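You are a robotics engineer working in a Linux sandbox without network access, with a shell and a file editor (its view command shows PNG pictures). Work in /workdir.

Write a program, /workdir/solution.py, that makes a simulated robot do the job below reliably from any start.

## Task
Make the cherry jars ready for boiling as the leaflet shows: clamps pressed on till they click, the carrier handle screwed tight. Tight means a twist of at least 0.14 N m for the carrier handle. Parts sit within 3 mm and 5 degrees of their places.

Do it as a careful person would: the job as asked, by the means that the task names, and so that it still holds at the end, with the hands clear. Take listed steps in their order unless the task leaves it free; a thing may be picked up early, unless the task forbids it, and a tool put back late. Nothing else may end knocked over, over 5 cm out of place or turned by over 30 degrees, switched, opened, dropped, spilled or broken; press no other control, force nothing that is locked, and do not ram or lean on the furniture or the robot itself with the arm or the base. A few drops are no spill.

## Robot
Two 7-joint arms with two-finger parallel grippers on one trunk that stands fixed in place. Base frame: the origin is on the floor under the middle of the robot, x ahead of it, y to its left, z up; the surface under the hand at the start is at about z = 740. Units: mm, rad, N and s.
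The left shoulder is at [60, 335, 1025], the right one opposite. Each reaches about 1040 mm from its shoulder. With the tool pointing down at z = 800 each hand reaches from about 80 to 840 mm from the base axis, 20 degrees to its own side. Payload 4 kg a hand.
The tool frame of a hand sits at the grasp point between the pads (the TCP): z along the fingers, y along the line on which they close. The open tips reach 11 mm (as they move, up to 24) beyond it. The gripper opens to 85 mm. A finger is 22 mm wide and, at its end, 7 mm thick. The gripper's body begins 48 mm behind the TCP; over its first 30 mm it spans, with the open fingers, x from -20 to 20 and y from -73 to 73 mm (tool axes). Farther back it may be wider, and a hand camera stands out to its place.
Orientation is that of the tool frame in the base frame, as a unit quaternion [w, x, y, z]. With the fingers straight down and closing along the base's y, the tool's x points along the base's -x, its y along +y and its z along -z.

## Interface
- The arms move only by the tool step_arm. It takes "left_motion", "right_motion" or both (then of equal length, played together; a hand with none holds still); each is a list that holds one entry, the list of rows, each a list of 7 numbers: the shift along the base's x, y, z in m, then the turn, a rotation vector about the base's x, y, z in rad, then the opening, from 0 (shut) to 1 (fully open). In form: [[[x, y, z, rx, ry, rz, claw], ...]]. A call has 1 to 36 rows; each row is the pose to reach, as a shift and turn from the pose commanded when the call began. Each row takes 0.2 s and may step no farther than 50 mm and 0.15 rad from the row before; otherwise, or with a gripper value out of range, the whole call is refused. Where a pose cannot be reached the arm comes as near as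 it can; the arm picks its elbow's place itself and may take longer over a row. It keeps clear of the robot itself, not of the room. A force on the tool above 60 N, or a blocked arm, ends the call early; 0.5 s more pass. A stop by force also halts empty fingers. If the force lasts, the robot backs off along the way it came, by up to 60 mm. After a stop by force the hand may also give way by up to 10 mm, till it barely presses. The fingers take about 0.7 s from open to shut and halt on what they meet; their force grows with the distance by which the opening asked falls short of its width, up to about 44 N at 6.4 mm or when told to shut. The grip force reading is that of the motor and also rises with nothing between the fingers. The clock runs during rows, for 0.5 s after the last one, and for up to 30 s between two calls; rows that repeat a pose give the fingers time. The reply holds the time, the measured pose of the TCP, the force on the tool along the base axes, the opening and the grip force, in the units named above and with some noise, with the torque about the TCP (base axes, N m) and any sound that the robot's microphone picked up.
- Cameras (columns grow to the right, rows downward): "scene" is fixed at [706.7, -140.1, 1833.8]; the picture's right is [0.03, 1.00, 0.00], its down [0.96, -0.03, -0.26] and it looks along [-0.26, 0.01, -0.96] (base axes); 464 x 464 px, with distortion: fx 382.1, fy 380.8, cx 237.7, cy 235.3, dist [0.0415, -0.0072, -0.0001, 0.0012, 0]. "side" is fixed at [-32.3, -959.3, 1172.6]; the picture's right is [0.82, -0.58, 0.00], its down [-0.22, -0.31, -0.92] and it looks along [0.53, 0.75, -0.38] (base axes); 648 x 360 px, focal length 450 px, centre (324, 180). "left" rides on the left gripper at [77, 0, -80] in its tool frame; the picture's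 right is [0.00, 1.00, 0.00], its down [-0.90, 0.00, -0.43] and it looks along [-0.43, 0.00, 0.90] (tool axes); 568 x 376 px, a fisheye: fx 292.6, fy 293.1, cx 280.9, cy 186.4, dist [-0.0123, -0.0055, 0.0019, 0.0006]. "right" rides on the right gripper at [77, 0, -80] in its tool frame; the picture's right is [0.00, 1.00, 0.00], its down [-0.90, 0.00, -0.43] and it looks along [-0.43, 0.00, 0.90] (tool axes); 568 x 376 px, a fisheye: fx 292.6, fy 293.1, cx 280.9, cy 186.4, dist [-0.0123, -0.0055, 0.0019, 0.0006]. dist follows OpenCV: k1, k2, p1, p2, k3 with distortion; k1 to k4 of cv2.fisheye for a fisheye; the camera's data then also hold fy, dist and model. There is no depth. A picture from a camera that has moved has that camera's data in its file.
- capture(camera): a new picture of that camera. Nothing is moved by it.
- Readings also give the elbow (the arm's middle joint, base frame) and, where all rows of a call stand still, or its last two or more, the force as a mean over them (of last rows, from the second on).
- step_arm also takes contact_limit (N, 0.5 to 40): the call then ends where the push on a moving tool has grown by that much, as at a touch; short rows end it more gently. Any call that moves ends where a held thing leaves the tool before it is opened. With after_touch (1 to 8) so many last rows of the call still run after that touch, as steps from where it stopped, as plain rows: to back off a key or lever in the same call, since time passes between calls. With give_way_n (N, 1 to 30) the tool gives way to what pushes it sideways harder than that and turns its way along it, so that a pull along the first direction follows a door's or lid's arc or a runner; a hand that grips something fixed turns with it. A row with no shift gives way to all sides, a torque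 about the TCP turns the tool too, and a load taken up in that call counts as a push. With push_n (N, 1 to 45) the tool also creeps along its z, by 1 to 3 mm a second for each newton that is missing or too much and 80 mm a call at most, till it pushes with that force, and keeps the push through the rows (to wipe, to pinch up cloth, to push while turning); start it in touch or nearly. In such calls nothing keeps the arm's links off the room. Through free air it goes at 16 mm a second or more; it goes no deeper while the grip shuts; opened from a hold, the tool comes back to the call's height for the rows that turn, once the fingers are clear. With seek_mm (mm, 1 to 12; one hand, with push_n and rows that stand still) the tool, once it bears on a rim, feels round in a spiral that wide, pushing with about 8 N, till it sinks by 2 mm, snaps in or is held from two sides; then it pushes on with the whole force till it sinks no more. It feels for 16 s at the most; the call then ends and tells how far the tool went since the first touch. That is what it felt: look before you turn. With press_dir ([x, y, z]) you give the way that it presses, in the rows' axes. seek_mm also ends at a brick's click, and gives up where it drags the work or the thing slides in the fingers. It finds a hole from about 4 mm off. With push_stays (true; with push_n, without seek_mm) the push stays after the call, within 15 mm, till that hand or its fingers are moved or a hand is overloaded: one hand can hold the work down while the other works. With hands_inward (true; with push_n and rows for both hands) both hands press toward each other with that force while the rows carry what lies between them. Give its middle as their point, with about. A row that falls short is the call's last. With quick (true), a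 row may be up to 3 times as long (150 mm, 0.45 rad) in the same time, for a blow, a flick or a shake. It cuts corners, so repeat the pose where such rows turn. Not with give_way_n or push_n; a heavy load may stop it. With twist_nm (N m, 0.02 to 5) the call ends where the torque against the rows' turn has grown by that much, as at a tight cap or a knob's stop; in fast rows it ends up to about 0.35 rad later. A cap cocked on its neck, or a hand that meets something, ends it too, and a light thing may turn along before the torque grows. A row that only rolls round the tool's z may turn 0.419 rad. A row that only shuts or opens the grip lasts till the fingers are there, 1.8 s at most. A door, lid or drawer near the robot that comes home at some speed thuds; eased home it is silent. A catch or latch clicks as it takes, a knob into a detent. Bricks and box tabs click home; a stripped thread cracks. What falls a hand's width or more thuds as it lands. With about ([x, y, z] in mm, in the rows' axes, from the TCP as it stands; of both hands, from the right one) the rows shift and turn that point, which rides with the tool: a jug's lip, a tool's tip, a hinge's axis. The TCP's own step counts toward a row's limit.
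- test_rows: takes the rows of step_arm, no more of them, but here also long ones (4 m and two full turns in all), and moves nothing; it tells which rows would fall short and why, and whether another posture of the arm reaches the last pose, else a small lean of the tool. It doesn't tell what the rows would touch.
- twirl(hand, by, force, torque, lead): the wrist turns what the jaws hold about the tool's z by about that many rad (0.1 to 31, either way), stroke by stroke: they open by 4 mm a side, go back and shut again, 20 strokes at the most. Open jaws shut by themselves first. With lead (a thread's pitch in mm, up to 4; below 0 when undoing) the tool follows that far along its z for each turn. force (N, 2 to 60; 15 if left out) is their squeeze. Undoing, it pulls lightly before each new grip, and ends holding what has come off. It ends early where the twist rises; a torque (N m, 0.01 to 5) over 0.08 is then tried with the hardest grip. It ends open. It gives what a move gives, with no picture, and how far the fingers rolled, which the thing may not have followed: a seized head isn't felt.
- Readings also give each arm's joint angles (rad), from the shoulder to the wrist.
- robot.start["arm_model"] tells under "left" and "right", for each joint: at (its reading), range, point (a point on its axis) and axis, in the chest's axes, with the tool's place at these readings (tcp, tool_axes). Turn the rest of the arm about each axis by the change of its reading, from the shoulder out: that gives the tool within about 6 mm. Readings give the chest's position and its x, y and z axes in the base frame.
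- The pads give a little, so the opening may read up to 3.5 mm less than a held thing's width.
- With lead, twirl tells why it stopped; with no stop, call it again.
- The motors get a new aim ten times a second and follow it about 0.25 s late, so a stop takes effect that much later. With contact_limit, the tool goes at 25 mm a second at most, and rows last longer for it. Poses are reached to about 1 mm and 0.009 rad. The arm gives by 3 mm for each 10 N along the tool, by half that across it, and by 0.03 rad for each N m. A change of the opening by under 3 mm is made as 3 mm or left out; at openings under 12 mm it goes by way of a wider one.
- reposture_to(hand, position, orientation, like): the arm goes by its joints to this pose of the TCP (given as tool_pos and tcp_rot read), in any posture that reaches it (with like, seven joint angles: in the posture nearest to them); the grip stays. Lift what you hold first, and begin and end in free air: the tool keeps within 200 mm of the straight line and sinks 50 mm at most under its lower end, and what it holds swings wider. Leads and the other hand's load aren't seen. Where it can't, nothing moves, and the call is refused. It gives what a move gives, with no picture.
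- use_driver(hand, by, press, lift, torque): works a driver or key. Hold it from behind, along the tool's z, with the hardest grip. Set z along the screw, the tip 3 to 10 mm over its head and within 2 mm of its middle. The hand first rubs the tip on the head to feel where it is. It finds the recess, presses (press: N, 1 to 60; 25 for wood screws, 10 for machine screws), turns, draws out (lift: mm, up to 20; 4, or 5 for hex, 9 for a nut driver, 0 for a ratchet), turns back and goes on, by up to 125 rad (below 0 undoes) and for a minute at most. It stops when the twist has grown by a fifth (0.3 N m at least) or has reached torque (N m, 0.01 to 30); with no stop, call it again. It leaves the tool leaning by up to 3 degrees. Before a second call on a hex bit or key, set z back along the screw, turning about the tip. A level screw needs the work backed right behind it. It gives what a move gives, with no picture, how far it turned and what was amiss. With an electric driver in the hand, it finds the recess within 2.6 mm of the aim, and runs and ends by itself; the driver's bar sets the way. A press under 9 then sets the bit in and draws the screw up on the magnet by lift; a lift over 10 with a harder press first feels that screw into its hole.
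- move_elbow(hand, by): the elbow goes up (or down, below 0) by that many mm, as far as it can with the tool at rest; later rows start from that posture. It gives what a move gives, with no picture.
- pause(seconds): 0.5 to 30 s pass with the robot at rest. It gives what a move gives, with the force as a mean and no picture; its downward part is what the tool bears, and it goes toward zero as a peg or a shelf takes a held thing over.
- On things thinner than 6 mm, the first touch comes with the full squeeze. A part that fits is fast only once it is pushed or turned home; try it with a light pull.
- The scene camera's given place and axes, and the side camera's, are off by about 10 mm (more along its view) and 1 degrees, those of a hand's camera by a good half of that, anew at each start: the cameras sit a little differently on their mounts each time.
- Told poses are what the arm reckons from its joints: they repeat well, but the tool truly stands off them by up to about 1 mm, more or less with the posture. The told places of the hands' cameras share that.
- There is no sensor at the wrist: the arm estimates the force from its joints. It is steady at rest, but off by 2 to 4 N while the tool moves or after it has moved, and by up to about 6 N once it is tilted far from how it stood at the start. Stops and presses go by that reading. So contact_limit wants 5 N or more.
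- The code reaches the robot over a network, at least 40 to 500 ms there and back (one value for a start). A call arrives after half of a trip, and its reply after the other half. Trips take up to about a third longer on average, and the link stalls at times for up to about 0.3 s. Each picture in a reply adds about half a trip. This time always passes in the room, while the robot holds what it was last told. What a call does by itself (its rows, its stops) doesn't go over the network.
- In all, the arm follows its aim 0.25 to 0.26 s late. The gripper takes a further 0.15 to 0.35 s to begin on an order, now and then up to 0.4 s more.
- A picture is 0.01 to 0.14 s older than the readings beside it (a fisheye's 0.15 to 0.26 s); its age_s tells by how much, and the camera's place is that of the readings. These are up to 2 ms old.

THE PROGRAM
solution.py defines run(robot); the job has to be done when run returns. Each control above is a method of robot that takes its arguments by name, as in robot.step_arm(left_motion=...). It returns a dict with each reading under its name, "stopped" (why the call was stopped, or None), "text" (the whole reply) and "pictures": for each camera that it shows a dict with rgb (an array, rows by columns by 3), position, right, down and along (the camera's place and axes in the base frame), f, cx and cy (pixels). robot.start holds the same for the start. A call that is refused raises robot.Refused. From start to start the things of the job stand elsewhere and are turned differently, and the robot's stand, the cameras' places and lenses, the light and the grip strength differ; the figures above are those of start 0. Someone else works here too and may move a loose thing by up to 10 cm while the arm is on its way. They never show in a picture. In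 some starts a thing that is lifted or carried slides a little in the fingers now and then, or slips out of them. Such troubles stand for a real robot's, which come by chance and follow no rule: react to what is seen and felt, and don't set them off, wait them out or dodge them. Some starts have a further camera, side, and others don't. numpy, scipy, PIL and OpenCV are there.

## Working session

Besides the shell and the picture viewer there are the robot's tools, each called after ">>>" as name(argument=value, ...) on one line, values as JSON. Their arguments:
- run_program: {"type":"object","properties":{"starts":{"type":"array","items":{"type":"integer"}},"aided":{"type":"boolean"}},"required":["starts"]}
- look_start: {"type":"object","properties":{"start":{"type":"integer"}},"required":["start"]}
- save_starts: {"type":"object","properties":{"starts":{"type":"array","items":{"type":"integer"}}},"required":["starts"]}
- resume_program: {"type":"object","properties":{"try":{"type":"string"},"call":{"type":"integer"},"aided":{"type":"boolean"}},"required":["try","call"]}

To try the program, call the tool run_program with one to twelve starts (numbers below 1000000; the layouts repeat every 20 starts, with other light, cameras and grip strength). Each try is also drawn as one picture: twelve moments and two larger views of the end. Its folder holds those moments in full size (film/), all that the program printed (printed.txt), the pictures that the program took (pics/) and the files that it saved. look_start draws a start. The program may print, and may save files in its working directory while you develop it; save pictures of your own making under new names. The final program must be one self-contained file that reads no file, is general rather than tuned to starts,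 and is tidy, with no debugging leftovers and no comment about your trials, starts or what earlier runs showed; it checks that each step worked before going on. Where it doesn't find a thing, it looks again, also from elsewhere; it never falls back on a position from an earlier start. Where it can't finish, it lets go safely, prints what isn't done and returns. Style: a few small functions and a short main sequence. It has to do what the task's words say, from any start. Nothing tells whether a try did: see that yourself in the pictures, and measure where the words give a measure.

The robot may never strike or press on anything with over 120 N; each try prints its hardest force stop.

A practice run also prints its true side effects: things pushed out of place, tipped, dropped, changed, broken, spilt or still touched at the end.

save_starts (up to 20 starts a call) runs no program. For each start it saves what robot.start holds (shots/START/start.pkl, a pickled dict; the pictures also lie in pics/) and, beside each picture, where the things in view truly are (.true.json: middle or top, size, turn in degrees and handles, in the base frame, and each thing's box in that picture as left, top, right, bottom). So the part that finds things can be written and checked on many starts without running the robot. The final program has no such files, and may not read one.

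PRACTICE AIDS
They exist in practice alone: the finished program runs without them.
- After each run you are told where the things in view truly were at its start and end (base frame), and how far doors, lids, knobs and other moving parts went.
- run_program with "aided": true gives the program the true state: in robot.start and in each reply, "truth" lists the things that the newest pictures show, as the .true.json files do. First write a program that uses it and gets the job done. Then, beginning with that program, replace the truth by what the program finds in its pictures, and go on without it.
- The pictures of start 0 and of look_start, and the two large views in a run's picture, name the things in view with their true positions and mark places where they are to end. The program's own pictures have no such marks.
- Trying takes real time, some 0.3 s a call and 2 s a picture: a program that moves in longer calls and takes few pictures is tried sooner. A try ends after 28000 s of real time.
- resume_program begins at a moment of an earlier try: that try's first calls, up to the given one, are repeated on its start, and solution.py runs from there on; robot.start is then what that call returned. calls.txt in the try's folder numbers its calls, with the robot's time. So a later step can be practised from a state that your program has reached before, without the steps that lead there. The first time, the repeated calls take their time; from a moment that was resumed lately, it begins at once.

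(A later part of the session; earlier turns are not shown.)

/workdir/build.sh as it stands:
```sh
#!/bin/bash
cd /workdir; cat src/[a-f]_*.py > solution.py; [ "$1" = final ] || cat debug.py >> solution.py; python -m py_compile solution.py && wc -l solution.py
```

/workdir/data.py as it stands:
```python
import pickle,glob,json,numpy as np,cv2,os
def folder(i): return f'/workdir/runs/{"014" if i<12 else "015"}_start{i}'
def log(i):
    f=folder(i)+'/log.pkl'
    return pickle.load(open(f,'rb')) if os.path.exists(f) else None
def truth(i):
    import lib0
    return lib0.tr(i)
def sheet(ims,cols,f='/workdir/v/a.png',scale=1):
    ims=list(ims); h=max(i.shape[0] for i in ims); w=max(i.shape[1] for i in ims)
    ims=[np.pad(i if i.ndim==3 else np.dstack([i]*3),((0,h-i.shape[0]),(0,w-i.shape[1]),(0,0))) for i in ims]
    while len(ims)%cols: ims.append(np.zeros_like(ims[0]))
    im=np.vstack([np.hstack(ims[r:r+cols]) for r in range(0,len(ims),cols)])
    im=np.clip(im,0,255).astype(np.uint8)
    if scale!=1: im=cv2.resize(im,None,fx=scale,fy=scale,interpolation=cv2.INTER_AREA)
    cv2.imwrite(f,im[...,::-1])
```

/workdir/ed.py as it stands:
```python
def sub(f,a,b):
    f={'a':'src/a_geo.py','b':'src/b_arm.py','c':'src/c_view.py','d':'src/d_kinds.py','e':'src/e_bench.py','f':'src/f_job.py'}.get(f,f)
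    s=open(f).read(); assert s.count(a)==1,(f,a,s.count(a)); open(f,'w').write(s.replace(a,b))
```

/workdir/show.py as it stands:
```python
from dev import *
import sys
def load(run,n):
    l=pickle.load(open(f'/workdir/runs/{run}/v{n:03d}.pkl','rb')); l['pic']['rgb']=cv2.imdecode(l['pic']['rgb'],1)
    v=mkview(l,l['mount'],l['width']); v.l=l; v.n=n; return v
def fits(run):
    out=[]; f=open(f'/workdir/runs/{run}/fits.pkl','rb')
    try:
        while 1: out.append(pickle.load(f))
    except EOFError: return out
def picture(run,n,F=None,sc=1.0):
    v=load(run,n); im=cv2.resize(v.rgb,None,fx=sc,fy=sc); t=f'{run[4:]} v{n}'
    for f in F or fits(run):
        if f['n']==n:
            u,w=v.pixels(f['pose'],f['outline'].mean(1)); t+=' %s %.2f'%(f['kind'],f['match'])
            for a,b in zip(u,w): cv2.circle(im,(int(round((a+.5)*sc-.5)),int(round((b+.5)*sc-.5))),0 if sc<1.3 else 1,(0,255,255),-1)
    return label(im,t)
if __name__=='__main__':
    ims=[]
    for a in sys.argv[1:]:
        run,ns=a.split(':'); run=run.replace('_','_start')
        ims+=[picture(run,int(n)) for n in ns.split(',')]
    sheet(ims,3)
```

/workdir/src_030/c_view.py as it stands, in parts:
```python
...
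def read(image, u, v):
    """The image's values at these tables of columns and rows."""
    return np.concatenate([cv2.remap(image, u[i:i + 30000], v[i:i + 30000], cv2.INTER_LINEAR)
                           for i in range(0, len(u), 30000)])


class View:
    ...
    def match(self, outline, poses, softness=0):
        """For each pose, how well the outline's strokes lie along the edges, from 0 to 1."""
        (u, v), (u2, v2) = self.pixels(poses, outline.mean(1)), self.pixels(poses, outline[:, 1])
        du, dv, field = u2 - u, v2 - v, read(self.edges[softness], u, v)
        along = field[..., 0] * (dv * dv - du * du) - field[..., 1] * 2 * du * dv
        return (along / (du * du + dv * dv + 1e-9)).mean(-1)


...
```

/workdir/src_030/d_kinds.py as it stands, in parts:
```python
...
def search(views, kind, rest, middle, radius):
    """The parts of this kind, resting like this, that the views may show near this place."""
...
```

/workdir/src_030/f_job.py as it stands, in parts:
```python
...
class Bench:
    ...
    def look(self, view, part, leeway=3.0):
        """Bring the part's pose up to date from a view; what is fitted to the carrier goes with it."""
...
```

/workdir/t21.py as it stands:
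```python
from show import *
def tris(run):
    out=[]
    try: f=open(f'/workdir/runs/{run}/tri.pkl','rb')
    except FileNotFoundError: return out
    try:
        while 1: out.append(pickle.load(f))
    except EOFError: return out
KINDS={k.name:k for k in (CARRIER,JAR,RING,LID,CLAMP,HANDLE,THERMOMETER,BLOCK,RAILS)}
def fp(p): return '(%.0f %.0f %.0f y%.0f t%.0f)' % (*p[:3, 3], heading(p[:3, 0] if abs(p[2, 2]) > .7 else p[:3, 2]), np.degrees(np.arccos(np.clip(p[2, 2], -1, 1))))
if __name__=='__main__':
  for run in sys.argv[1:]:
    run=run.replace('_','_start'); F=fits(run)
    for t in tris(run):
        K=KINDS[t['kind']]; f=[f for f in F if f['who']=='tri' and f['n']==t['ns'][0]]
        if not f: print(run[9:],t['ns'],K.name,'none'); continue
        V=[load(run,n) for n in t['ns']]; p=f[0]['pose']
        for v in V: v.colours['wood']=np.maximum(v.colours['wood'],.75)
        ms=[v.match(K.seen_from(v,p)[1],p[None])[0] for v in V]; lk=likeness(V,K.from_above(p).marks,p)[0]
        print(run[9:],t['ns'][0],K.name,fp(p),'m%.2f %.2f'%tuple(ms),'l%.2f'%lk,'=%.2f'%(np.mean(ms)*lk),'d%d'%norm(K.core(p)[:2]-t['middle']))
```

View /workdir/v/a.png

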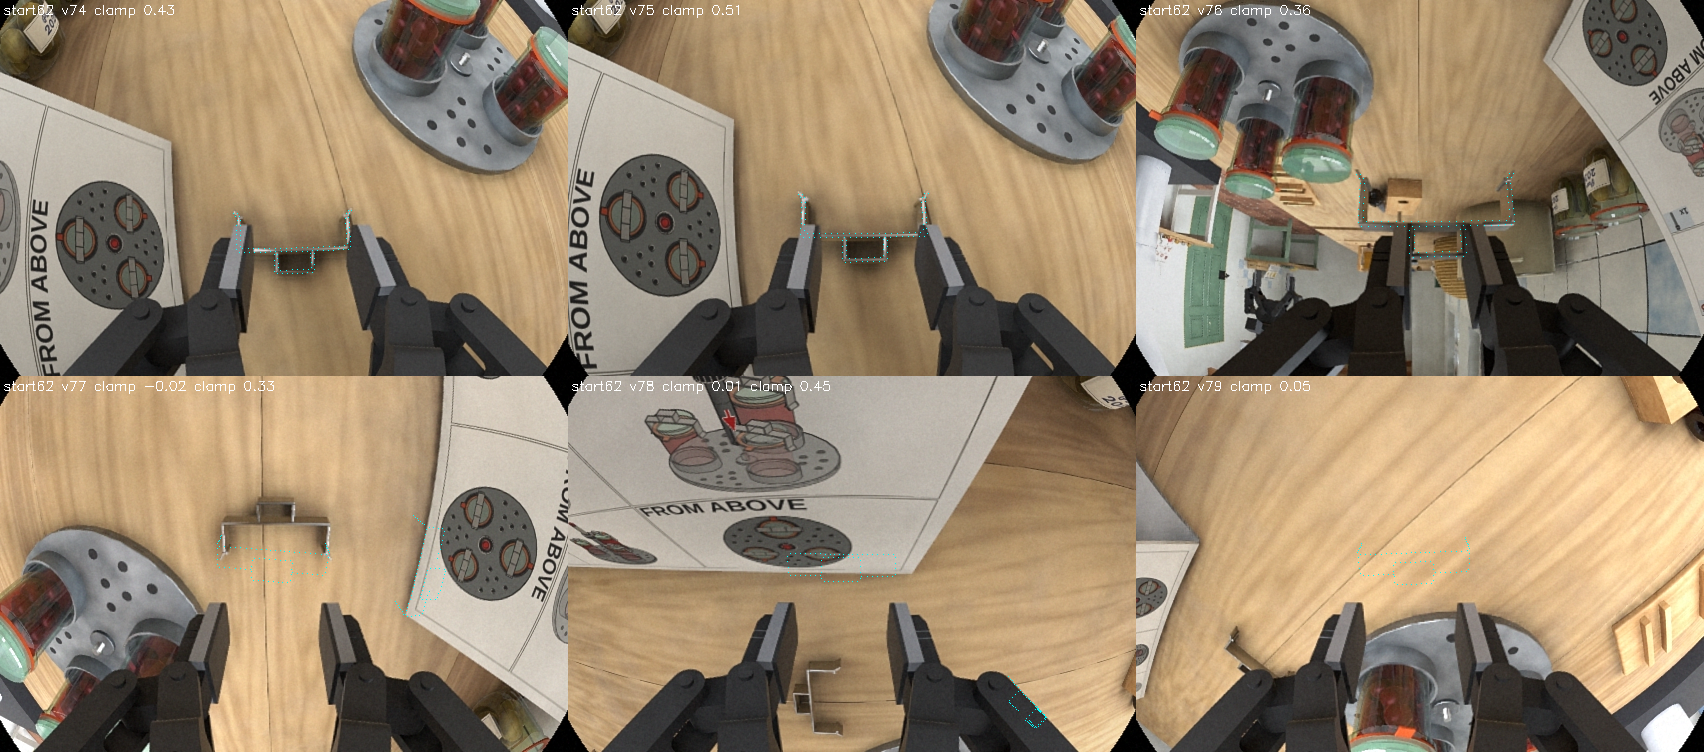

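```bash
cd /workdir; cat > t44.py <<'E'
import re,glob,numpy as np,sys
rows=[]
for f in sorted(glob.glob('runs/0(23|24|25|27|30|31)_start*/dbg.txt'.replace('0(23|24|25|27|30|31)','0[23][0-9]'))):
    if int(f[5:8])<23: continue
    L=open(f).read().split('\n')
    for i,l in enumerate(L):
        m=re.match(r' *(\d+) set_down (\w+) seat\(([-\d. ]+) y(-?\d+) t(\d+)\)',l)
        if not m: continue
        z=float(m[3].split()[2])
        c=next((x for x in L[i+1:i+8] if ' carry ' in x),None)
        if not c: continue
        kind=c.split()[3]
        j=next((k for k in range(i+1,min(i+40,len(L))) if '->' in L[k] or 'SETBACK' in L[k]),None)
        if j is None or 'SETBACK' in L[j]: continue
        e=re.search(r'\(([-\d. ]+) y(-?\d+) t(\d+)\)',L[j]); ez=float(e[1].split()[2])
        touch=[x for x in L[i+1:j] if 'touch' in x]
        d=re.search(r'd \[([^\]]+)\]',c)[1].split()
        nxt=next((x for x in L[j+1:j+8] if ' look ' in x),'')
        rows.append((f[5:-8],m[1],m[2],kind,z,int(m[5]),ez,int(e[3]),len(touch),touch[-1].split('w')[1][:30] if touch else '',d,nxt[-62:]))
for r in rows:
    if r[3]=='clamp' and r[4]==740 and 40<r[7]<50 and (r[6]>789.3 or r[6]<785): print(r)
z=np.array([r[6] for r in rows if r[3]=='clamp' and r[4]==740 and 40<r[7]<50]); print(len(z),np.histogram(z,np.arange(780,800)))
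E
python t44.py; grep -A3 -B3 " 485 " runs/031_start62/joints.txt
```

```text
('023_start41', '409', 'left', 'clamp', 740.0, 0, 790.7, 45, 1, '22.0 [0. 3. 2.] ro', ['0.1', '0.3', '0.1'], '83.3 -64.9 740.0 y0 t0) m0.56 d [-1.   0.1  0. ] [0.  0.  0.2]')
('023_start41', '517', 'left', 'clamp', 740.0, 0, 790.0, 46, 1, '22.0 [2. 3. 2.] ro', ['0.', '0.4', '-0.3'], '-30.4 740.0 y-30 t0) m0.61 d [ 0.  -0.4  0. ] [ 0.   0.  -0.1]')
('023_start41', '654', 'left', 'clamp', 740.0, 0, 790.7, 45, 1, '22.0 [0. 2. 2.] ro', ['0.6', '0.5', '0.2'], '-31.8 740.0 y-30 t0) m0.66 d [-1.1 -1.8  0. ] [ 0.   0.  -0.5]')
('023_start42', '503', 'right', 'clamp', 740.0, 0, 792.0, 43, 1, '22.1 [ 1.  3. -0.] ro', ['-1.', '-0.3', '2.6'], '3 144.2 740.0 y-150 t0) m0.52 d [ 0.4 -0.8  0. ] [ 0.  0. -0.]')
('023_start43', '376', 'right', 'clamp', 740.0, 0, 792.6, 45, 1, '22.1 [ 2.  1. -1.] ro', ['-0.8', '0.2', '1.8'], '-345.3 740.0 y-0 t0) m0.67 d [ 0.6 -0.3  0. ] [ 0.   0.  -0.2]')
('023_start44', '625', 'left', 'clamp', 740.0, 0, 789.4, 46, 1, '22.1 [0. 1. 1.] ro', ['0.9', '-0.4', '0.2'], '-65.4 740.0 y-30 t0) m0.67 d [-0.8 -0.4  0. ] [ 0.   0.  -0.2]')
('023_start45', '429', 'right', 'clamp', 740.0, 0, 789.6, 46, 1, '21.9 [-2.  0.  0.] ro', ['0.3', '-0.1', '0.3'], '29.8 740.0 y-150 t0) m0.58 d [-0.4  0.2  0. ] [ 0.   0.  -0.3]')
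('023_start45', '509', 'left', 'clamp', 740.0, 0, 789.9, 46, 1, '21.9 [-1. -3. -1.] ro', ['0.1', '-0.1', '-0.7'], '-65.1 740.0 y-31 t0) m0.64 d [-0.9 -0.1  0. ] [ 0.   0.  -0.7]')
('023_start45', '622', 'left', 'clamp', 740.0, 0, 791.1, 45, 1, '21.9 [-1. -4. -0.] ro', ['-0.7', '-0.1', '0.4'], '-65.2 740.0 y-31 t0) m0.64 d [-0.5 -0.2  0. ] [ 0.   0.  -0.7]')
('023_start57', '724', 'left', 'clamp', 740.0, 0, 790.8, 46, 1, '22.0 [-2.  4.  2.] ro', ['0.1', '-0.1', '0.5'], '100.3 740.0 y-30 t0) m0.64 d [-1.8 -0.3  0. ] [ 0.   0.  -0.4]')
('024_start47', '498', 'left', 'clamp', 740.0, 0, 789.5, 45, 1, '22.0 [ 3.  2. -1.] ro', ['-1.1', '-0.4', '0.7'], '1 -135.4 740.0 y-60 t0) m0.68 d [ 1.5 -0.4  0. ] [0.  0.  0.1]')
('024_start47', '628', 'left', 'clamp', 740.0, 0, 791.9, 45, 1, '22.0 [2. 0. 1.] ro', ['-1.8', '-0.4', '0.6'], '8 -135.4 740.0 y-60 t0) m0.69 d [ 0.2 -0.4  0. ] [0.  0.  0.3]')
('024_start47', '755', 'left', 'clamp', 740.0, 0, 792.3, 45, 1, '22.0 [-1. -1. -0.] ro', ['0.1', '-0.3', '-0.9'], '46.3 -133.6 740.0 y-29 t0) m0.68 d [1.6 1.5 0. ] [0.  0.  0.6]')
('024_start48', '647', 'right', 'clamp', 740.0, 0, 793.5, 45, 1, '22.0 [2. 1. 0.] ro', ['-0.4', '-0.3', '-0.9'], '-132.9 740.0 y27 t0) m0.45 d [-0.8  2.1  0. ] [ 0.   0.  -2.6]')
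('024_start49', '583', 'right', 'clamp', 740.0, 0, 792.2, 43, 1, '22.0 [1. 2. 0.] ro', ['0.2', '0.2', '-0.3'], '.3 73.8 740.0 y-150 t0) m0.56 d [ 0.5 -1.1  0. ] [0.  0.  0.5]')
('024_start49', '693', 'right', 'clamp', 740.0, 0, 790.1, 45, 1, '22.0 [-2.  2.  1.] ro', ['-0.6', '0.3', '-0.6'], '1.9 -28.9 740.0 y60 t0) m0.64 d [0.1 1.1 0. ] [ 0.   0.  -0.3]')
('024_start51', '508', 'left', 'clamp', 740.0, 0, 791.1, 45, 1, '22.1 [-0. -0.  5.] ro', ['-0.7', '-0.4', '1.1'], '.6 -99.6 740.0 y-30 t0) m0.67 d [-0.1  0.4  0. ] [0.  0.  0.2]')
('024_start51', '643', 'left', 'clamp', 740.0, 0, 792.3, 46, 1, '22.1 [-1. -3.  4.] ro', ['-1.4', '-0.2', '1.3'], '501.1 -99.4 740.0 y-29 t0) m0.65 d [0.7 0.6 0. ] [0.  0.  0.7]')
('024_start52', '438', 'left', 'clamp', 740.0, 0, 790.1, 45, 1, '21.9 [-1. -2.  1.] ro', ['-0.3', '-0.3', '-1.'], '-170.8 740.0 y-0 t0) m0.60 d [-1.8 -0.8  0. ] [ 0.   0.  -0.5]')
('024_start54', '465', 'left', 'clamp', 740.0, 0, 791.9, 46, 1, '21.8 [-2. -1.  1.] ro', ['2.6', '0.1', '3.3'], 'mp (552.7 7.1 740.0 y0 t0) m0.55 d [0.1 2.1 0. ] [0.  0.  0.3]')
('024_start54', '588', 'left', 'clamp', 740.0, 0, 789.9, 43, 1, '21.8 [-2. -2.  2.] ro', ['-0.2', '0.', '-0.6'], '85.2 5.2 740.0 y-30 t0) m0.60 d [0.2 0.2 0. ] [ 0.   0.  -0.1]')
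('024_start54', '664', 'left', 'clamp', 740.0, 0, 791.0, 45, 1, '21.8 [-1. -2.  0.] ro', ['0.2', '0.', '-0.7'], '85.3 5.4 740.0 y-30 t0) m0.69 d [0.2 0.4 0. ] [ 0.   0.  -0.4]')
('024_start56', '406', 'left', 'clamp', 740.0, 0, 791.0, 44, 1, '22.1 [0. 1. 3.] ro', ['-0.', '-0.4', '-0.2'], '488.7 -64.8 740.0 y-30 t0) m0.66 d [0.5 0.2 0. ] [0.  0.  0.2]')
('024_start56', '482', 'left', 'clamp', 740.0, 0, 790.8, 45, 1, '22.1 [-1.  1.  1.] ro', ['-0.9', '-0.5', '0.3'], '.8 -29.3 740.0 y-30 t0) m0.68 d [-0.5  0.7  0. ] [0.  0.  0.5]')
('024_start58', '553', 'left', 'clamp', 740.0, 0, 789.4, 46, 1, '22.0 [ 1. -2.  5.] ro', ['0.5', '-0.2', '-0.2'], '101.2 740.0 y-31 t0) m0.68 d [-0.7 -1.2  0. ] [ 0.   0.  -0.8]')
('025_start61', '427', 'left', 'clamp', 740.0, 0, 790.8, 44, 1, '22.1 [ 1. -1.  3.] ro', ['0.2', '-0.2', '-1.4'], ' -64.6 740.0 y-0 t0) m0.55 d [-1.   0.4  0. ] [ 0.   0.  -0.3]')
('025_start61', '536', 'left', 'clamp', 740.0, 0, 791.0, 43, 1, '22.1 [-1. -1.  3.] ro', ['-1.1', '0.2', '-0.7'], '-29.1 740.0 y-31 t0) m0.67 d [-0.1  0.9  0. ] [ 0.   0.  -0.8]')
('025_start61', '656', 'left', 'clamp', 740.0, 0, 791.0, 43, 1, '22.1 [ 1. -1.  3.] ro', ['-0.7', '-0.1', '-0.5'], '561.2 -29.9 740.0 y-31 t0) m0.63 d [0.3 0.1 0. ] [ 0.  0. -1.]')
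('025_start68', '734', 'left', 'clamp', 740.0, 0, 793.1, 44, 0, '', ['0.8', '-0.5', '7.2'], '-345.6 740.0 y-0 t0) m0.64 d [ 1.4 -0.6  0. ] [ 0.   0.  -0.1]')
('025_start69', '823', 'left', 'clamp', 740.0, 0, 789.4, 46, 1, '22.1 [-3. -0.  3.] ro', ['-0.5', '0.4', '-0.3'], '31.8 -31.4 740.0 y0 t0) m0.64 d [ 1.  -1.4  0. ] [0.  0.  0.3]')
('025_start72', '457', 'left', 'clamp', 740.0, 0, 790.3, 45, 1, '21.9 [-0. -0.  5.] ro', ['-1.3', '0.1', '0.7'], '6.6 -135.7 740.0 y0 t0) m0.55 d [ 1.  -0.7  0. ] [0.  0.  0.4]')
('025_start72', '525', 'right', 'clamp', 740.0, 0, 789.6, 45, 1, '21.9 [ 1.  1. -1.] ro', ['0.5', '0.2', '-0.4'], '-170.3 740.0 y29 t0) m0.56 d [ 0.2 -0.3  0. ] [ 0.   0.  -0.8]')
('025_start73', '455', 'left', 'clamp', 740.0, 0, 790.2, 45, 1, '22.0 [-2.  3. -1.] ro', ['-0.2', '-0.5', '-1.'], '.2 -99.5 740.0 y-29 t0) m0.62 d [-0.9  0.5  0. ] [0.  0.  0.7]')
('025_start73', '656', 'left', 'clamp', 740.0, 0, 789.5, 45, 1, '22.0 [-4.  1.  2.] ro', ['-0.3', '-0.3', '-1.1'], '.5 -65.4 740.0 y-30 t0) m0.66 d [-0.7 -0.4  0. ] [ 0.  0. -0.]')
('025_start75', '380', 'left', 'clamp', 740.0, 0, 790.2, 44, 1, '22.1 [0. 1. 1.] ro', ['0.1', '0.1', '-0.5'], '52.3 -134.9 740.0 y-60 t0) m0.66 d [0.7 0.1 0. ] [0.  0.  0.2]')
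('025_start75', '494', 'left', 'clamp', 740.0, 0, 790.8, 44, 1, '22.1 [2. 0. 1.] ro', ['0.2', '0.1', '-0.4'], '51.7 -134.8 740.0 y-60 t0) m0.66 d [0.1 0.2 0. ] [ 0.  0. -0.]')
('026_start75', '778', 'left', 'clamp', 740.0, 0, 790.6, 44, 1, '22.1 [2. 0. 1.] ro', ['-0.4', '-0.2', '-0.6'], '51.8 -135.0 740.0 y-60 t0) m0.65 d [0.1 0.  0. ] [0.  0.  0.4]')
('027_start14', '875', 'left', 'clamp', 740.0, 0, 789.8, 46, 1, '22.0 [-0.  1.  4.] ro', ['-0.6', '-0.2', '0.5'], '87.0 6.1 740.0 y-30 t0) m0.66 d [-0.9  1.1  0. ] [0.  0.  0.3]')
('027_start16', '1045', 'left', 'clamp', 740.0, 0, 792.7, 46, 1, '22.0 [-1. -1. -1.] ro', ['0.2', '-0.5', '0.8'], '-29.3 740.0 y-31 t0) m0.68 d [-1.   0.7  0. ] [ 0.   0.  -0.6]')
('027_start16', '1122', 'right', 'clamp', 740.0, 0, 792.0, 45, 1, '22.0 [-4. -1.  1.] ro', ['0.1', '0.2', '0.4'], ' 39.7 740.0 y-90 t0) m0.68 d [-3.2 -0.3  0. ] [ 0.   0.  -0.4]')
('027_start2', '839', 'right', 'clamp', 740.0, 0, 791.3, 47, 1, '22.1 [-1. -0.  2.] ro', ['0.6', '0.2', '0.2'], '9 145.0 740.0 y-150 t0) m0.48 d [-0.3 -0.   0. ] [0.  0.  0.4]')
('027_start4', '636', 'left', 'clamp', 740.0, 0, 790.4, 46, 1, '22.1 [2. 1. 1.] ro', ['-0.6', '-0.1', '0.8'], '536.5 -64.4 740.0 y-30 t0) m0.69 d [0.3 0.6 0. ] [0.  0.  0.2]')
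('027_start4', '744', 'left', 'clamp', 740.0, 0, 790.3, 45, 1, '22.1 [0. 2. 0.] ro', ['-0.5', '0.', '0.7'], '.7 -65.5 740.0 y-30 t0) m0.70 d [ 0.5 -0.5  0. ] [0.  0.  0.2]')
('027_start7', '748', 'left', 'clamp', 740.0, 0, 790.5, 45, 1, '22.0 [-1. -1.  3.] ro', ['-0.7', '-0.2', '-0.3'], '135.1 740.0 y-60 t0) m0.67 d [ 0.5 -0.1  0. ] [ 0.   0.  -0.5]')
('027_start7', '874', 'left', 'clamp', 740.0, 0, 789.6, 45, 1, '22.0 [-1.  1.  3.] ro', ['0.5', '-0.6', '-1.'], '136.3 740.0 y-60 t0) m0.66 d [ 0.5 -1.3  0. ] [ 0.   0.  -0.1]')
('030_start11', '760', 'left', 'clamp', 740.0, 0, 790.0, 45, 1, '22.0 [ 2. -2.  0.] ro', ['0.2', '-0.7', '0.2'], '524.5 -99.7 740.0 y-30 t0) m0.65 d [0.  0.3 0. ] [0.  0.  0.1]')
('030_start11', '897', 'left', 'clamp', 740.0, 0, 790.4, 45, 1, '22.0 [ 2.  1. -1.] ro', ['-1.5', '-0.5', '0.3'], '.4 -99.1 740.0 y-30 t0) m0.67 d [0.5 0.9 0. ] [ 0.   0.  -0.2]')
('030_start15', '580', 'left', 'clamp', 740.0, 0, 789.9, 43, 1, '22.1 [-1. -0.  1.] ro', ['-0.2', '0.2', '-0.1'], '7 -135.7 740.0 y-60 t0) m0.66 d [-1.6 -0.7  0. ] [0.  0.  0.1]')
('030_start15', '709', 'left', 'clamp', 740.0, 0, 789.6, 45, 1, '22.1 [ 0. -1.  1.] ro', ['-0.2', '-0.', '-1.4'], '2 -135.2 740.0 y-60 t0) m0.70 d [-0.1 -0.2  0. ] [0.  0.  0.1]')
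('031_start62', '466', 'left', 'clamp', 740.0, 0, 792.2, 44, 1, '22.0 [-0.  0. -2.] ro', ['-0.6', '-0.', '0.6'], '-61.7 740.0 y-5 t0) m-0.02 d [-2.3  3.3  0. ] [ 0.   0.  -4.8]')
('031_start62', '714', 'right', 'clamp', 740.0, 0, 792.3, 44, 1, '22.0 [ 2.  0. -1.] ro', ['-0.4', '0.2', '2.2'], '45.9 740.0 y-150 t0) m0.50 d [-1.1  0.9  0. ] [ 0.   0.  -0.3]')
('031_start64', '651', 'left', 'clamp', 740.0, 0, 789.7, 45, 1, '22.1 [ 0. -2.  2.] ro', ['0.2', '-0.1', '-1.2'], '.9 -64.7 740.0 y-30 t0) m0.66 d [-0.8  0.3  0. ] [0.  0.  0.2]')
('031_start64', '814', 'left', 'clamp', 740.0, 0, 790.4, 45, 1, '22.1 [ 0. -0.  2.] ro', ['-1.', '0.7', '1.2'], '570.3 -64.7 740.0 y-30 t0) m0.70 d [0.6 0.4 0. ] [0.  0.  0.3]')
('031_start65', '444', 'right', 'clamp', 740.0, 0, 791.0, 43, 1, '21.9 [1. 1. 2.] ro', ['-0.3', '-0.2', '-0.'], '29.0 740.0 y-150 t0) m0.54 d [-0.8  1.   0. ] [ 0.   0.  -0.3]')
('031_start76', '495', 'left', 'clamp', 740.0, 0, 789.4, 45, 1, '22.0 [ 1.  1. -0.] ro', ['-1.7', '0.', '0.3'], '.2 -99.9 740.0 y-60 t0) m0.68 d [-0.4  0.1  0. ] [0.  0.  0.5]')
('031_start79', '565', 'left', 'clamp', 740.0, 0, 791.3, 46, 1, '21.9 [-1. -1.  2.] ro', ['1.', '0.', '-0.3'], '-29.1 740.0 y-31 t0) m0.65 d [-0.4  0.9  0. ] [ 0.   0.  -0.6]')
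('031_start79', '638', 'right', 'clamp', 740.0, 0, 789.9, 45, 1, '21.9 [1. 1. 1.] ro', ['-0.9', '-0.3', '-0.7'], '1 145.4 740.0 y-149 t0) m0.57 d [-0.3  0.4  0. ] [0.  0.  0.8]')
('031_start80', '535', 'left', 'clamp', 740.0, 0, 790.7, 45, 1, '22.0 [-1.  2.  2.] ro', ['-0.1', '0.2', '0.3'], '.5 -64.6 740.0 y-30 t0) m0.68 d [0.2 0.4 0. ] [ 0.   0.  -0.2]')
('031_start80', '670', 'left', 'clamp', 740.0, 0, 790.5, 45, 1, '22.0 [-1.  2.  2.] ro', ['-0.', '0.2', '-0.3'], '.5 -64.5 740.0 y-30 t0) m0.70 d [0.2 0.5 0. ] [ 0.   0.  -0.4]')
('031_start80', '792', 'left', 'clamp', 740.0, 0, 790.5, 45, 1, '22.0 [-2.  1.  3.] ro', ['-0.1', '0.2', '0.7'], '-64.5 740.0 y-30 t0) m0.70 d [-0.   0.5  0. ] [ 0.   0.  -0.5]')
('031_start81', '517', 'left', 'clamp', 740.0, 0, 790.0, 45, 1, '22.0 [2. 1. 3.] ro', ['0.5', '-0.1', '-1.5'], ' -68.9 740.0 y-1 t0) m0.52 d [-5.  -3.9  0. ] [ 0.   0.  -1.2]')
('031_start81', '637', 'left', 'clamp', 740.0, 0, 792.2, 45, 1, '22.0 [2. 2. 3.] ro', ['0.7', '-0.3', '-0.7'], '-31.0 740.0 y-31 t0) m0.61 d [-3.8 -1.   0. ] [ 0.   0.  -0.6]')
('031_start81', '763', 'left', 'clamp', 740.0, 0, 790.7, 46, 1, '22.0 [3. 2. 4.] ro', ['0.3', '-0.1', '-1.4'], '-31.4 740.0 y-31 t0) m0.64 d [-4.5 -1.4  0. ] [ 0.   0.  -1.1]')
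('031_start82', '613', 'right', 'clamp', 740.0, 0, 790.3, 45, 1, '22.0 [1. 2. 0.] ro', ['-0.5', '0.4', '-0.2'], '8 144.9 740.0 y-150 t0) m0.52 d [-0.3 -0.1  0. ] [0.  0.  0.2]')
('031_start82', '731', 'right', 'clamp', 740.0, 0, 790.4, 46, 1, '22.0 [ 0.  2. -2.] ro', ['-0.4', '0.4', '-0.1'], '44.8 740.0 y-150 t0) m0.56 d [-0.2 -0.2  0. ] [ 0.   0.  -0.5]')
('031_start83', '692', 'left', 'clamp', 740.0, 0, 789.7, 45, 1, '22.0 [-1. -1.  3.] ro', ['0.1', '-0.1', '-1.9'], '.1 -99.7 740.0 y-60 t0) m0.57 d [1.9 0.3 0. ] [ 0.   0.  -0.1]')
('031_start84', '475', 'left', 'clamp', 740.0, 0, 790.3, 45, 1, '21.9 [-1. -1. -1.] ro', ['-0.5', '-0.4', '1.3'], '-65.3 740.0 y-30 t0) m0.63 d [ 0.  -0.3  0. ] [ 0.   0.  -0.3]')
('031_start84', '633', 'left', 'clamp', 740.0, 0, 789.4, 46, 1, '21.9 [-1.  1. -1.] ro', ['0.4', '-0.4', '1.3'], '570.5 -66.1 740.0 y-30 t0) m0.65 d [ 0.3 -1.1  0. ] [0. 0. 0.]')
168 (array([ 0,  0,  0,  0,  0,  0,  4, 33, 50, 31, 27, 11, 10,  2,  0,  0,  0,
        0,  0]), array([780, 781, 782, 783, 784, 785, 786, 787, 788, 789, 790, 791, 792,
       793, 794, 795, 796, 797, 798, 799]))
 480 left (624.1 -45.3 922.0 y90 t45) [ 25.  49.  18.  73. -66.  66. -71.] w22.0 [-1.  2. -3.]
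 481 left (624.2 -45.4 921.9 y90 t45) [ 25.  49.  18.  73. -66.  67. -71.] w22.0 [-1.  3. -3.]
 483 left (623.8 -45.1 811.1 y90 t45) [ 24.  58.  16.  76. -72.  60. -59.] w22.0 [-1.  4. -2.]
 485 left (623.4 -45.5 792.2 y90 t44) [ 23.  60.  15.  76. -73.  58. -57.] w22.0 [-0.  0. -2.]
 487 left (623.7 -45.6 792.1 y90 t44) [ 23.  60.  15.  76. -73.  58. -57.] w39.2 [ 0. -0. -2.]
 488 left (623.7 -45.2 842.3 y90 t44) [ 24.  56.  16.  76. -70.  61. -62.] w39.2 [-1.  2. -4.]
 492 left (623.8 -45.0 964.3 y90 t44) [ 26.  46.  20.  70. -64.  70. -76.] w39.2 [-1.  1. -2.]
```

```bash
cd /workdir; cat dev.py | head -60; cat t24.py
```

```text
from data import *
import types
src=''.join(open(f).read() for f in sorted(glob.glob('/workdir/src/[a-d]_*.py')))
exec(src)
MOUNTS=pickle.load(open('/workdir/mounts.pkl','rb'))
M2=pickle.load(open("/workdir/mounts2.pkl","rb"))
def holemount(i): return M2[i]
def oldmount(i):
    m=MOUNTS[i,'right'].copy(); m[3:]=np.degrees(m[3:]); return nudge(m)
def mkview(l,mount,width=85.,fingers=False):
    a=types.SimpleNamespace(pose=l['pose'],width=l.get('width',width),mount=mount,side=l['side'],robot=types.SimpleNamespace(capture=lambda camera:{'pictures':{camera:l['pic']}}))
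    v=View(a,fingers); v.rgb=l['pic']['rgb']; return v
def draw(v,outline,pose,half=80,sc=3,col=(0,255,255),centre=None):
    u,w=v.pixels(pose,outline.mean(1))
    c=np.array([(u.min()+u.max())/2,(w.min()+w.max())/2] if centre is None else centre).round().astype(int)
    M=np.array([[sc,0,(half-c[0])*sc],[0,sc,(half-c[1])*sc]],float)
    im=cv2.warpAffine(v.rgb,M,(int(2*half*sc),)*2,flags=cv2.INTER_CUBIC)
    for a,b in zip(u,w): cv2.circle(im,(int(round((a-c[0]+half)*sc)),int(round((b-c[1]+half)*sc))),1,col,-1)
    return im
def label(im,t): cv2.putText(im,t,(3,14),cv2.FONT_HERSHEY_SIMPLEX,0.45,(255,255,255),1); return im
def views(tags,side='right',starts=range(20)):
    for i in starts:
        for l in log(i) or []:
            if l['side']==side and l['tag'] in tags: yield i,l,mkview(l,holemount(i))
def face(v,p): return shift(*p)@turn('z',heading(v.eye-p))
def tune(shape,p,items,spread,keys=None,rounds=3,rng=1.5):
    for it in range(rounds):
        F=shape(**p); fit=[v.fit(F,g,spread) for v,g in items]
        D=np.array([(inv(g)@f[0])[:3,3] for (v,g),f in zip(items,fit)])
        print(p,D.mean(0).round(2),D.std(0).round(2),np.percentile([f[1] for f in fit],[0,10,50,100]).round(2))
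        if it==rounds-1: break
        poses=[f[0]@shift(*-D.mean(0)) for f in fit]
        for k in list(keys or p)*2:
            c=p[k]+np.linspace(-rng,rng,13)
            sc=[]
            for x in c:
                F=shape(**{**p,k:x}); sc.append(sum(v.match(v.edges,F,q[None])[0] for (v,g),q in zip(items,poses)))
            p[k]=round(float(c[np.argmax(sc)]),2)
    return p,fit
def slim(v):
    v.colours=None; v.all_edges=None; v.clear=None; return v
def nearest(l,name): return min((t for t in l['truth'] if t['name']==name),key=lambda t:np.hypot(*(t['centre'][:2]-l['pose'][:2,3])))
from t21 import *
ims=[]
for a in sys.argv[1:]:
    run,n=a.split(':'); run=run.replace('_','_start')
    t=[t for t in tris(run) if t['ns'][0]==int(n)][0]; K=KINDS[t['kind']]; V=[load(run,n) for n in t['ns']]
    try: p=triangulate(V,K,t['middle'],[Part(KINDS[k],q,fi) for k,q,fi in t['known']],np.array([(215,-800),(890,450)]))
    except Lost: print(a,'lost'); continue
    print(a,fp(p),[round(float(v.match(K.seen_from(v,p)[1],p[None])[0]),2) for v in V],[[round(float(v.share(c,p,q)[0]),2) for c,q in K.from_above(p).marks] for v in V])
    for v in V: ims.append(label(draw(v,K.seen_from(v,p)[1],p,70,2.5),a))
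sheet(ims,4)
```

```bash
cd /workdir; cat t21.py; cat > t45.py <<'E'
# all 'elsewhere' finds in look(): score of the find and whether the next look confirmed it
import re,glob,numpy as np
for f in sorted(glob.glob('runs/0[23][0-9]_start*/dbg.txt')):
    if int(f[5:8])<21: continue
    L=[l for l in open(f).read().split('\n')]
    looks=[(i,re.match(r' *(\d+) +v(\d+) look (\w+) \(([-\d. ]+) y(-?\d+) t(\d+)\) m([-\d.]+)',l)) for i,l in enumerate(L)]
    looks=[(i,m) for i,m in looks if m]
    for (i,a),(j,b),(k,c) in zip(looks,looks[1:],looks[2:]):
        pa,pb,pc=(np.array(x[4].split(),float) for x in (a,b,c))
        if a[2]==b[2] and np.linalg.norm(pa-pb)>10 and a[3]!='carrier':
            ok=np.linalg.norm(pb-pc)<10
            print(f[5:-8],'v'+a[2],a[3],pa,a[7],'->',pb,b[7],'next',c[7],'same' if ok else 'other',round(np.linalg.norm(pa-pb)))
E
python t45.py
```

```text
from show import *
def tris(run):
    out=[]
    try: f=open(f'/workdir/runs/{run}/tri.pkl','rb')
    except FileNotFoundError: return out
    try:
        while 1: out.append(pickle.load(f))
    except EOFError: return out
KINDS={k.name:k for k in (CARRIER,JAR,RING,LID,CLAMP,HANDLE,THERMOMETER,BLOCK,RAILS)}
def fp(p): return '(%.0f %.0f %.0f y%.0f t%.0f)' % (*p[:3, 3], heading(p[:3, 0] if abs(p[2, 2]) > .7 else p[:3, 2]), np.degrees(np.arccos(np.clip(p[2, 2], -1, 1))))
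if __name__=='__main__':
  for run in sys.argv[1:]:
    run=run.replace('_','_start'); F=fits(run)
    for t in tris(run):
        K=KINDS[t['kind']]; f=[f for f in F if f['who']=='tri' and f['n']==t['ns'][0]]
        if not f: print(run[9:],t['ns'],K.name,'none'); continue
        V=[load(run,n) for n in t['ns']]; p=f[0]['pose']
        for v in V: v.colours['wood']=np.maximum(v.colours['wood'],.75)
        ms=[v.match(K.seen_from(v,p)[1],p[None])[0] for v in V]; lk=likeness(V,K.from_above(p).marks,p)[0]
        print(run[9:],t['ns'][0],K.name,fp(p),'m%.2f %.2f'%tuple(ms),'l%.2f'%lk,'=%.2f'%(np.mean(ms)*lk),'d%d'%norm(K.core(p)[:2]-t['middle']))
021_start32 v57 lid [330.4  12.  740. ] -0.01 -> [315.5 -14.  740. ] 0.69 next 0.17 same 30
021_start32 v58 lid [313.8 -17.2 740. ] 0.17 -> [282.9 -65.  740. ] 0.61 next 0.69 same 57
021_start36 v59 lid [418.9 323.3 740. ] 0.05 -> [389.4 285.2 740. ] 0.72 next 0.33 other 48
021_start40 v63 clamp [ 274.1 -146.1  747. ] 0.05 -> [ 327.1 -194.2  747. ] 0.74 next 0.72 same 72
023_start42 v94 handle [ 537.5 -600.   748.8] 0.52 -> [ 538.9 -622.7  748.8] 0.40 next 0.56 other 23
023_start46 v15 jar [539.2 -47.5 740. ] 0.05 -> [586.1 -68.7 740. ] 0.59 next 0.56 same 51
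023_start60 v49 lid [390.4  55.7 740. ] 0.04 -> [361.5  42.6 740. ] 0.69 next 0.04 same 32
023_start60 v50 lid [356.1  44.3 740. ] 0.04 -> [327.  29. 740.] 0.74 next 0.77 same 33
024_start47 v115 handle [469.6 -37.8 748.8] 0.66 -> [354.  -14.9 748.8] 0.48 next 0.59 other 118
024_start51 v92 clamp [541.8 203.3 747. ] 0.11 -> [597.4 209.3 747. ] 0.70 next 0.11 same 56
024_start51 v93 clamp [597.8 213.8 747. ] 0.11 -> [634.  206.3 747. ] 0.53 next 0.70 same 37
024_start53 v63 clamp [248.8 -81.7 747. ] 0.05 -> [293.8 -94.3 747. ] 0.70 next 0.71 same 47
024_start53 v71 clamp [ 558.2 -101.4  740. ] 0.67 -> [ 680.3 -161.7  740. ] 0.32 next 0.58 other 136
024_start54 v15 jar [563.5 -18.  740. ] 0.03 -> [643.7 -18.4 740. ] 0.45 next 0.56 same 80
025_start66 v20 jar [ 739.5 -342.5  740. ] 0.12 -> [ 685.6 -327.   740. ] 0.48 next 0.48 same 56
025_start75 v20 jar [413.3  96.5 740. ] 0.09 -> [399.7  47.1 740. ] 0.63 next 0.09 same 51
025_start75 v21 jar [402.   50.3 740. ] 0.09 -> [386.4  13.3 740. ] 0.43 next 0.56 same 40
027_start10 v202 thermometer [ 692.4 -419.5  780.1] 0.59 -> [ 548.3 -457.6  780.1] 0.30 next 0.59 other 149
027_start10 v203 thermometer [ 692.  -417.3  780.1] 0.59 -> [ 548.9 -457.9  780.1] 0.33 next 0.47 other 149
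027_start14 v22 jar [540.7 -47.  767. ] 0.41 -> [542.4  31.5 767. ] 0.35 next 0.40 other 79
027_start16 v33 jar [547.9 -39.3 767. ] 0.33 -> [470.1 -71.1 767. ] 0.28 next 0.65 other 84
027_start17 v55 jar [ 659.1 -166.5  740. ] 0.14 -> [ 661.4 -153.6  740. ] 0.39 next 0.51 same 13
027_start2 v43 jar [ 642.1 -203.5  767. ] 0.34 -> [ 720.3 -222.3  767. ] 0.30 next 0.44 other 80
027_start2 v145 thermometer [ 576.6 -529.1  745. ] 0.16 -> [ 577.2 -547.3  745. ] 0.49 next 0.58 same 18
027_start4 v96 clamp [485.2 -33.3 747. ] 0.23 -> [519.5 -13.3 747. ] 0.45 next 0.72 same 40
027_start7 v152 thermometer [ 639.2 -447.8  749. ] 0.61 -> [ 520.6 -359.4  749. ] 0.33 next 0.58 other 148
027_start7 v153 thermometer [ 638.5 -447.2  749. ] 0.58 -> [ 515.3 -356.7  749. ] 0.30 next 0.63 other 153
030_start15 v110 clamp [ 299.6 -336.7  734.5] 0.29 -> [ 272.6 -316.4  734.5] 0.36 next 0.14 other 34
030_start5 v38 jar [605.4 283.1 767. ] 0.38 -> [572.8 358.  767. ] 0.37 next 0.43 other 82
030_start5 v43 jar [560.3 -64.5 740. ] 0.03 -> [534.9 -22.3 740. ] 0.44 next 0.54 same 49
030_start8 v20 jar [ 584.7 -189.2  767. ] 0.50 -> [ 571.3 -200.   767. ] 0.27 next 0.43 other 17
030_start8 v68 lid [ 463.3 -134.2  740. ] 0.02 -> [ 480.4 -107.9  740. ] 0.63 next 0.05 same 31
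030_start8 v69 lid [ 476.8 -107.2  740. ] 0.05 -> [507.5 -59.3 740. ] 0.54 next 0.63 same 57
031_start62 v77 clamp [621.4 -61.7 740. ] -0.02 -> [720.3 -71.6 740. ] 0.33 next 0.01 other 99
031_start62 v78 clamp [734.5 -70.  740. ] 0.01 -> [ 600.  -231.7  740. ] 0.45 next 0.05 same 210
```

```bash
cd /workdir; cp -r src src_031; python - <<'E'
from ed import sub
sub('f',"@ part.pose, core, 160)","@ part.pose, core, 120)")
sub('f',"if better > 1.15 * score:","if better > max(1.15 * score, 0.35):")
E
./build.sh
```

```text
1285 solution.py
```

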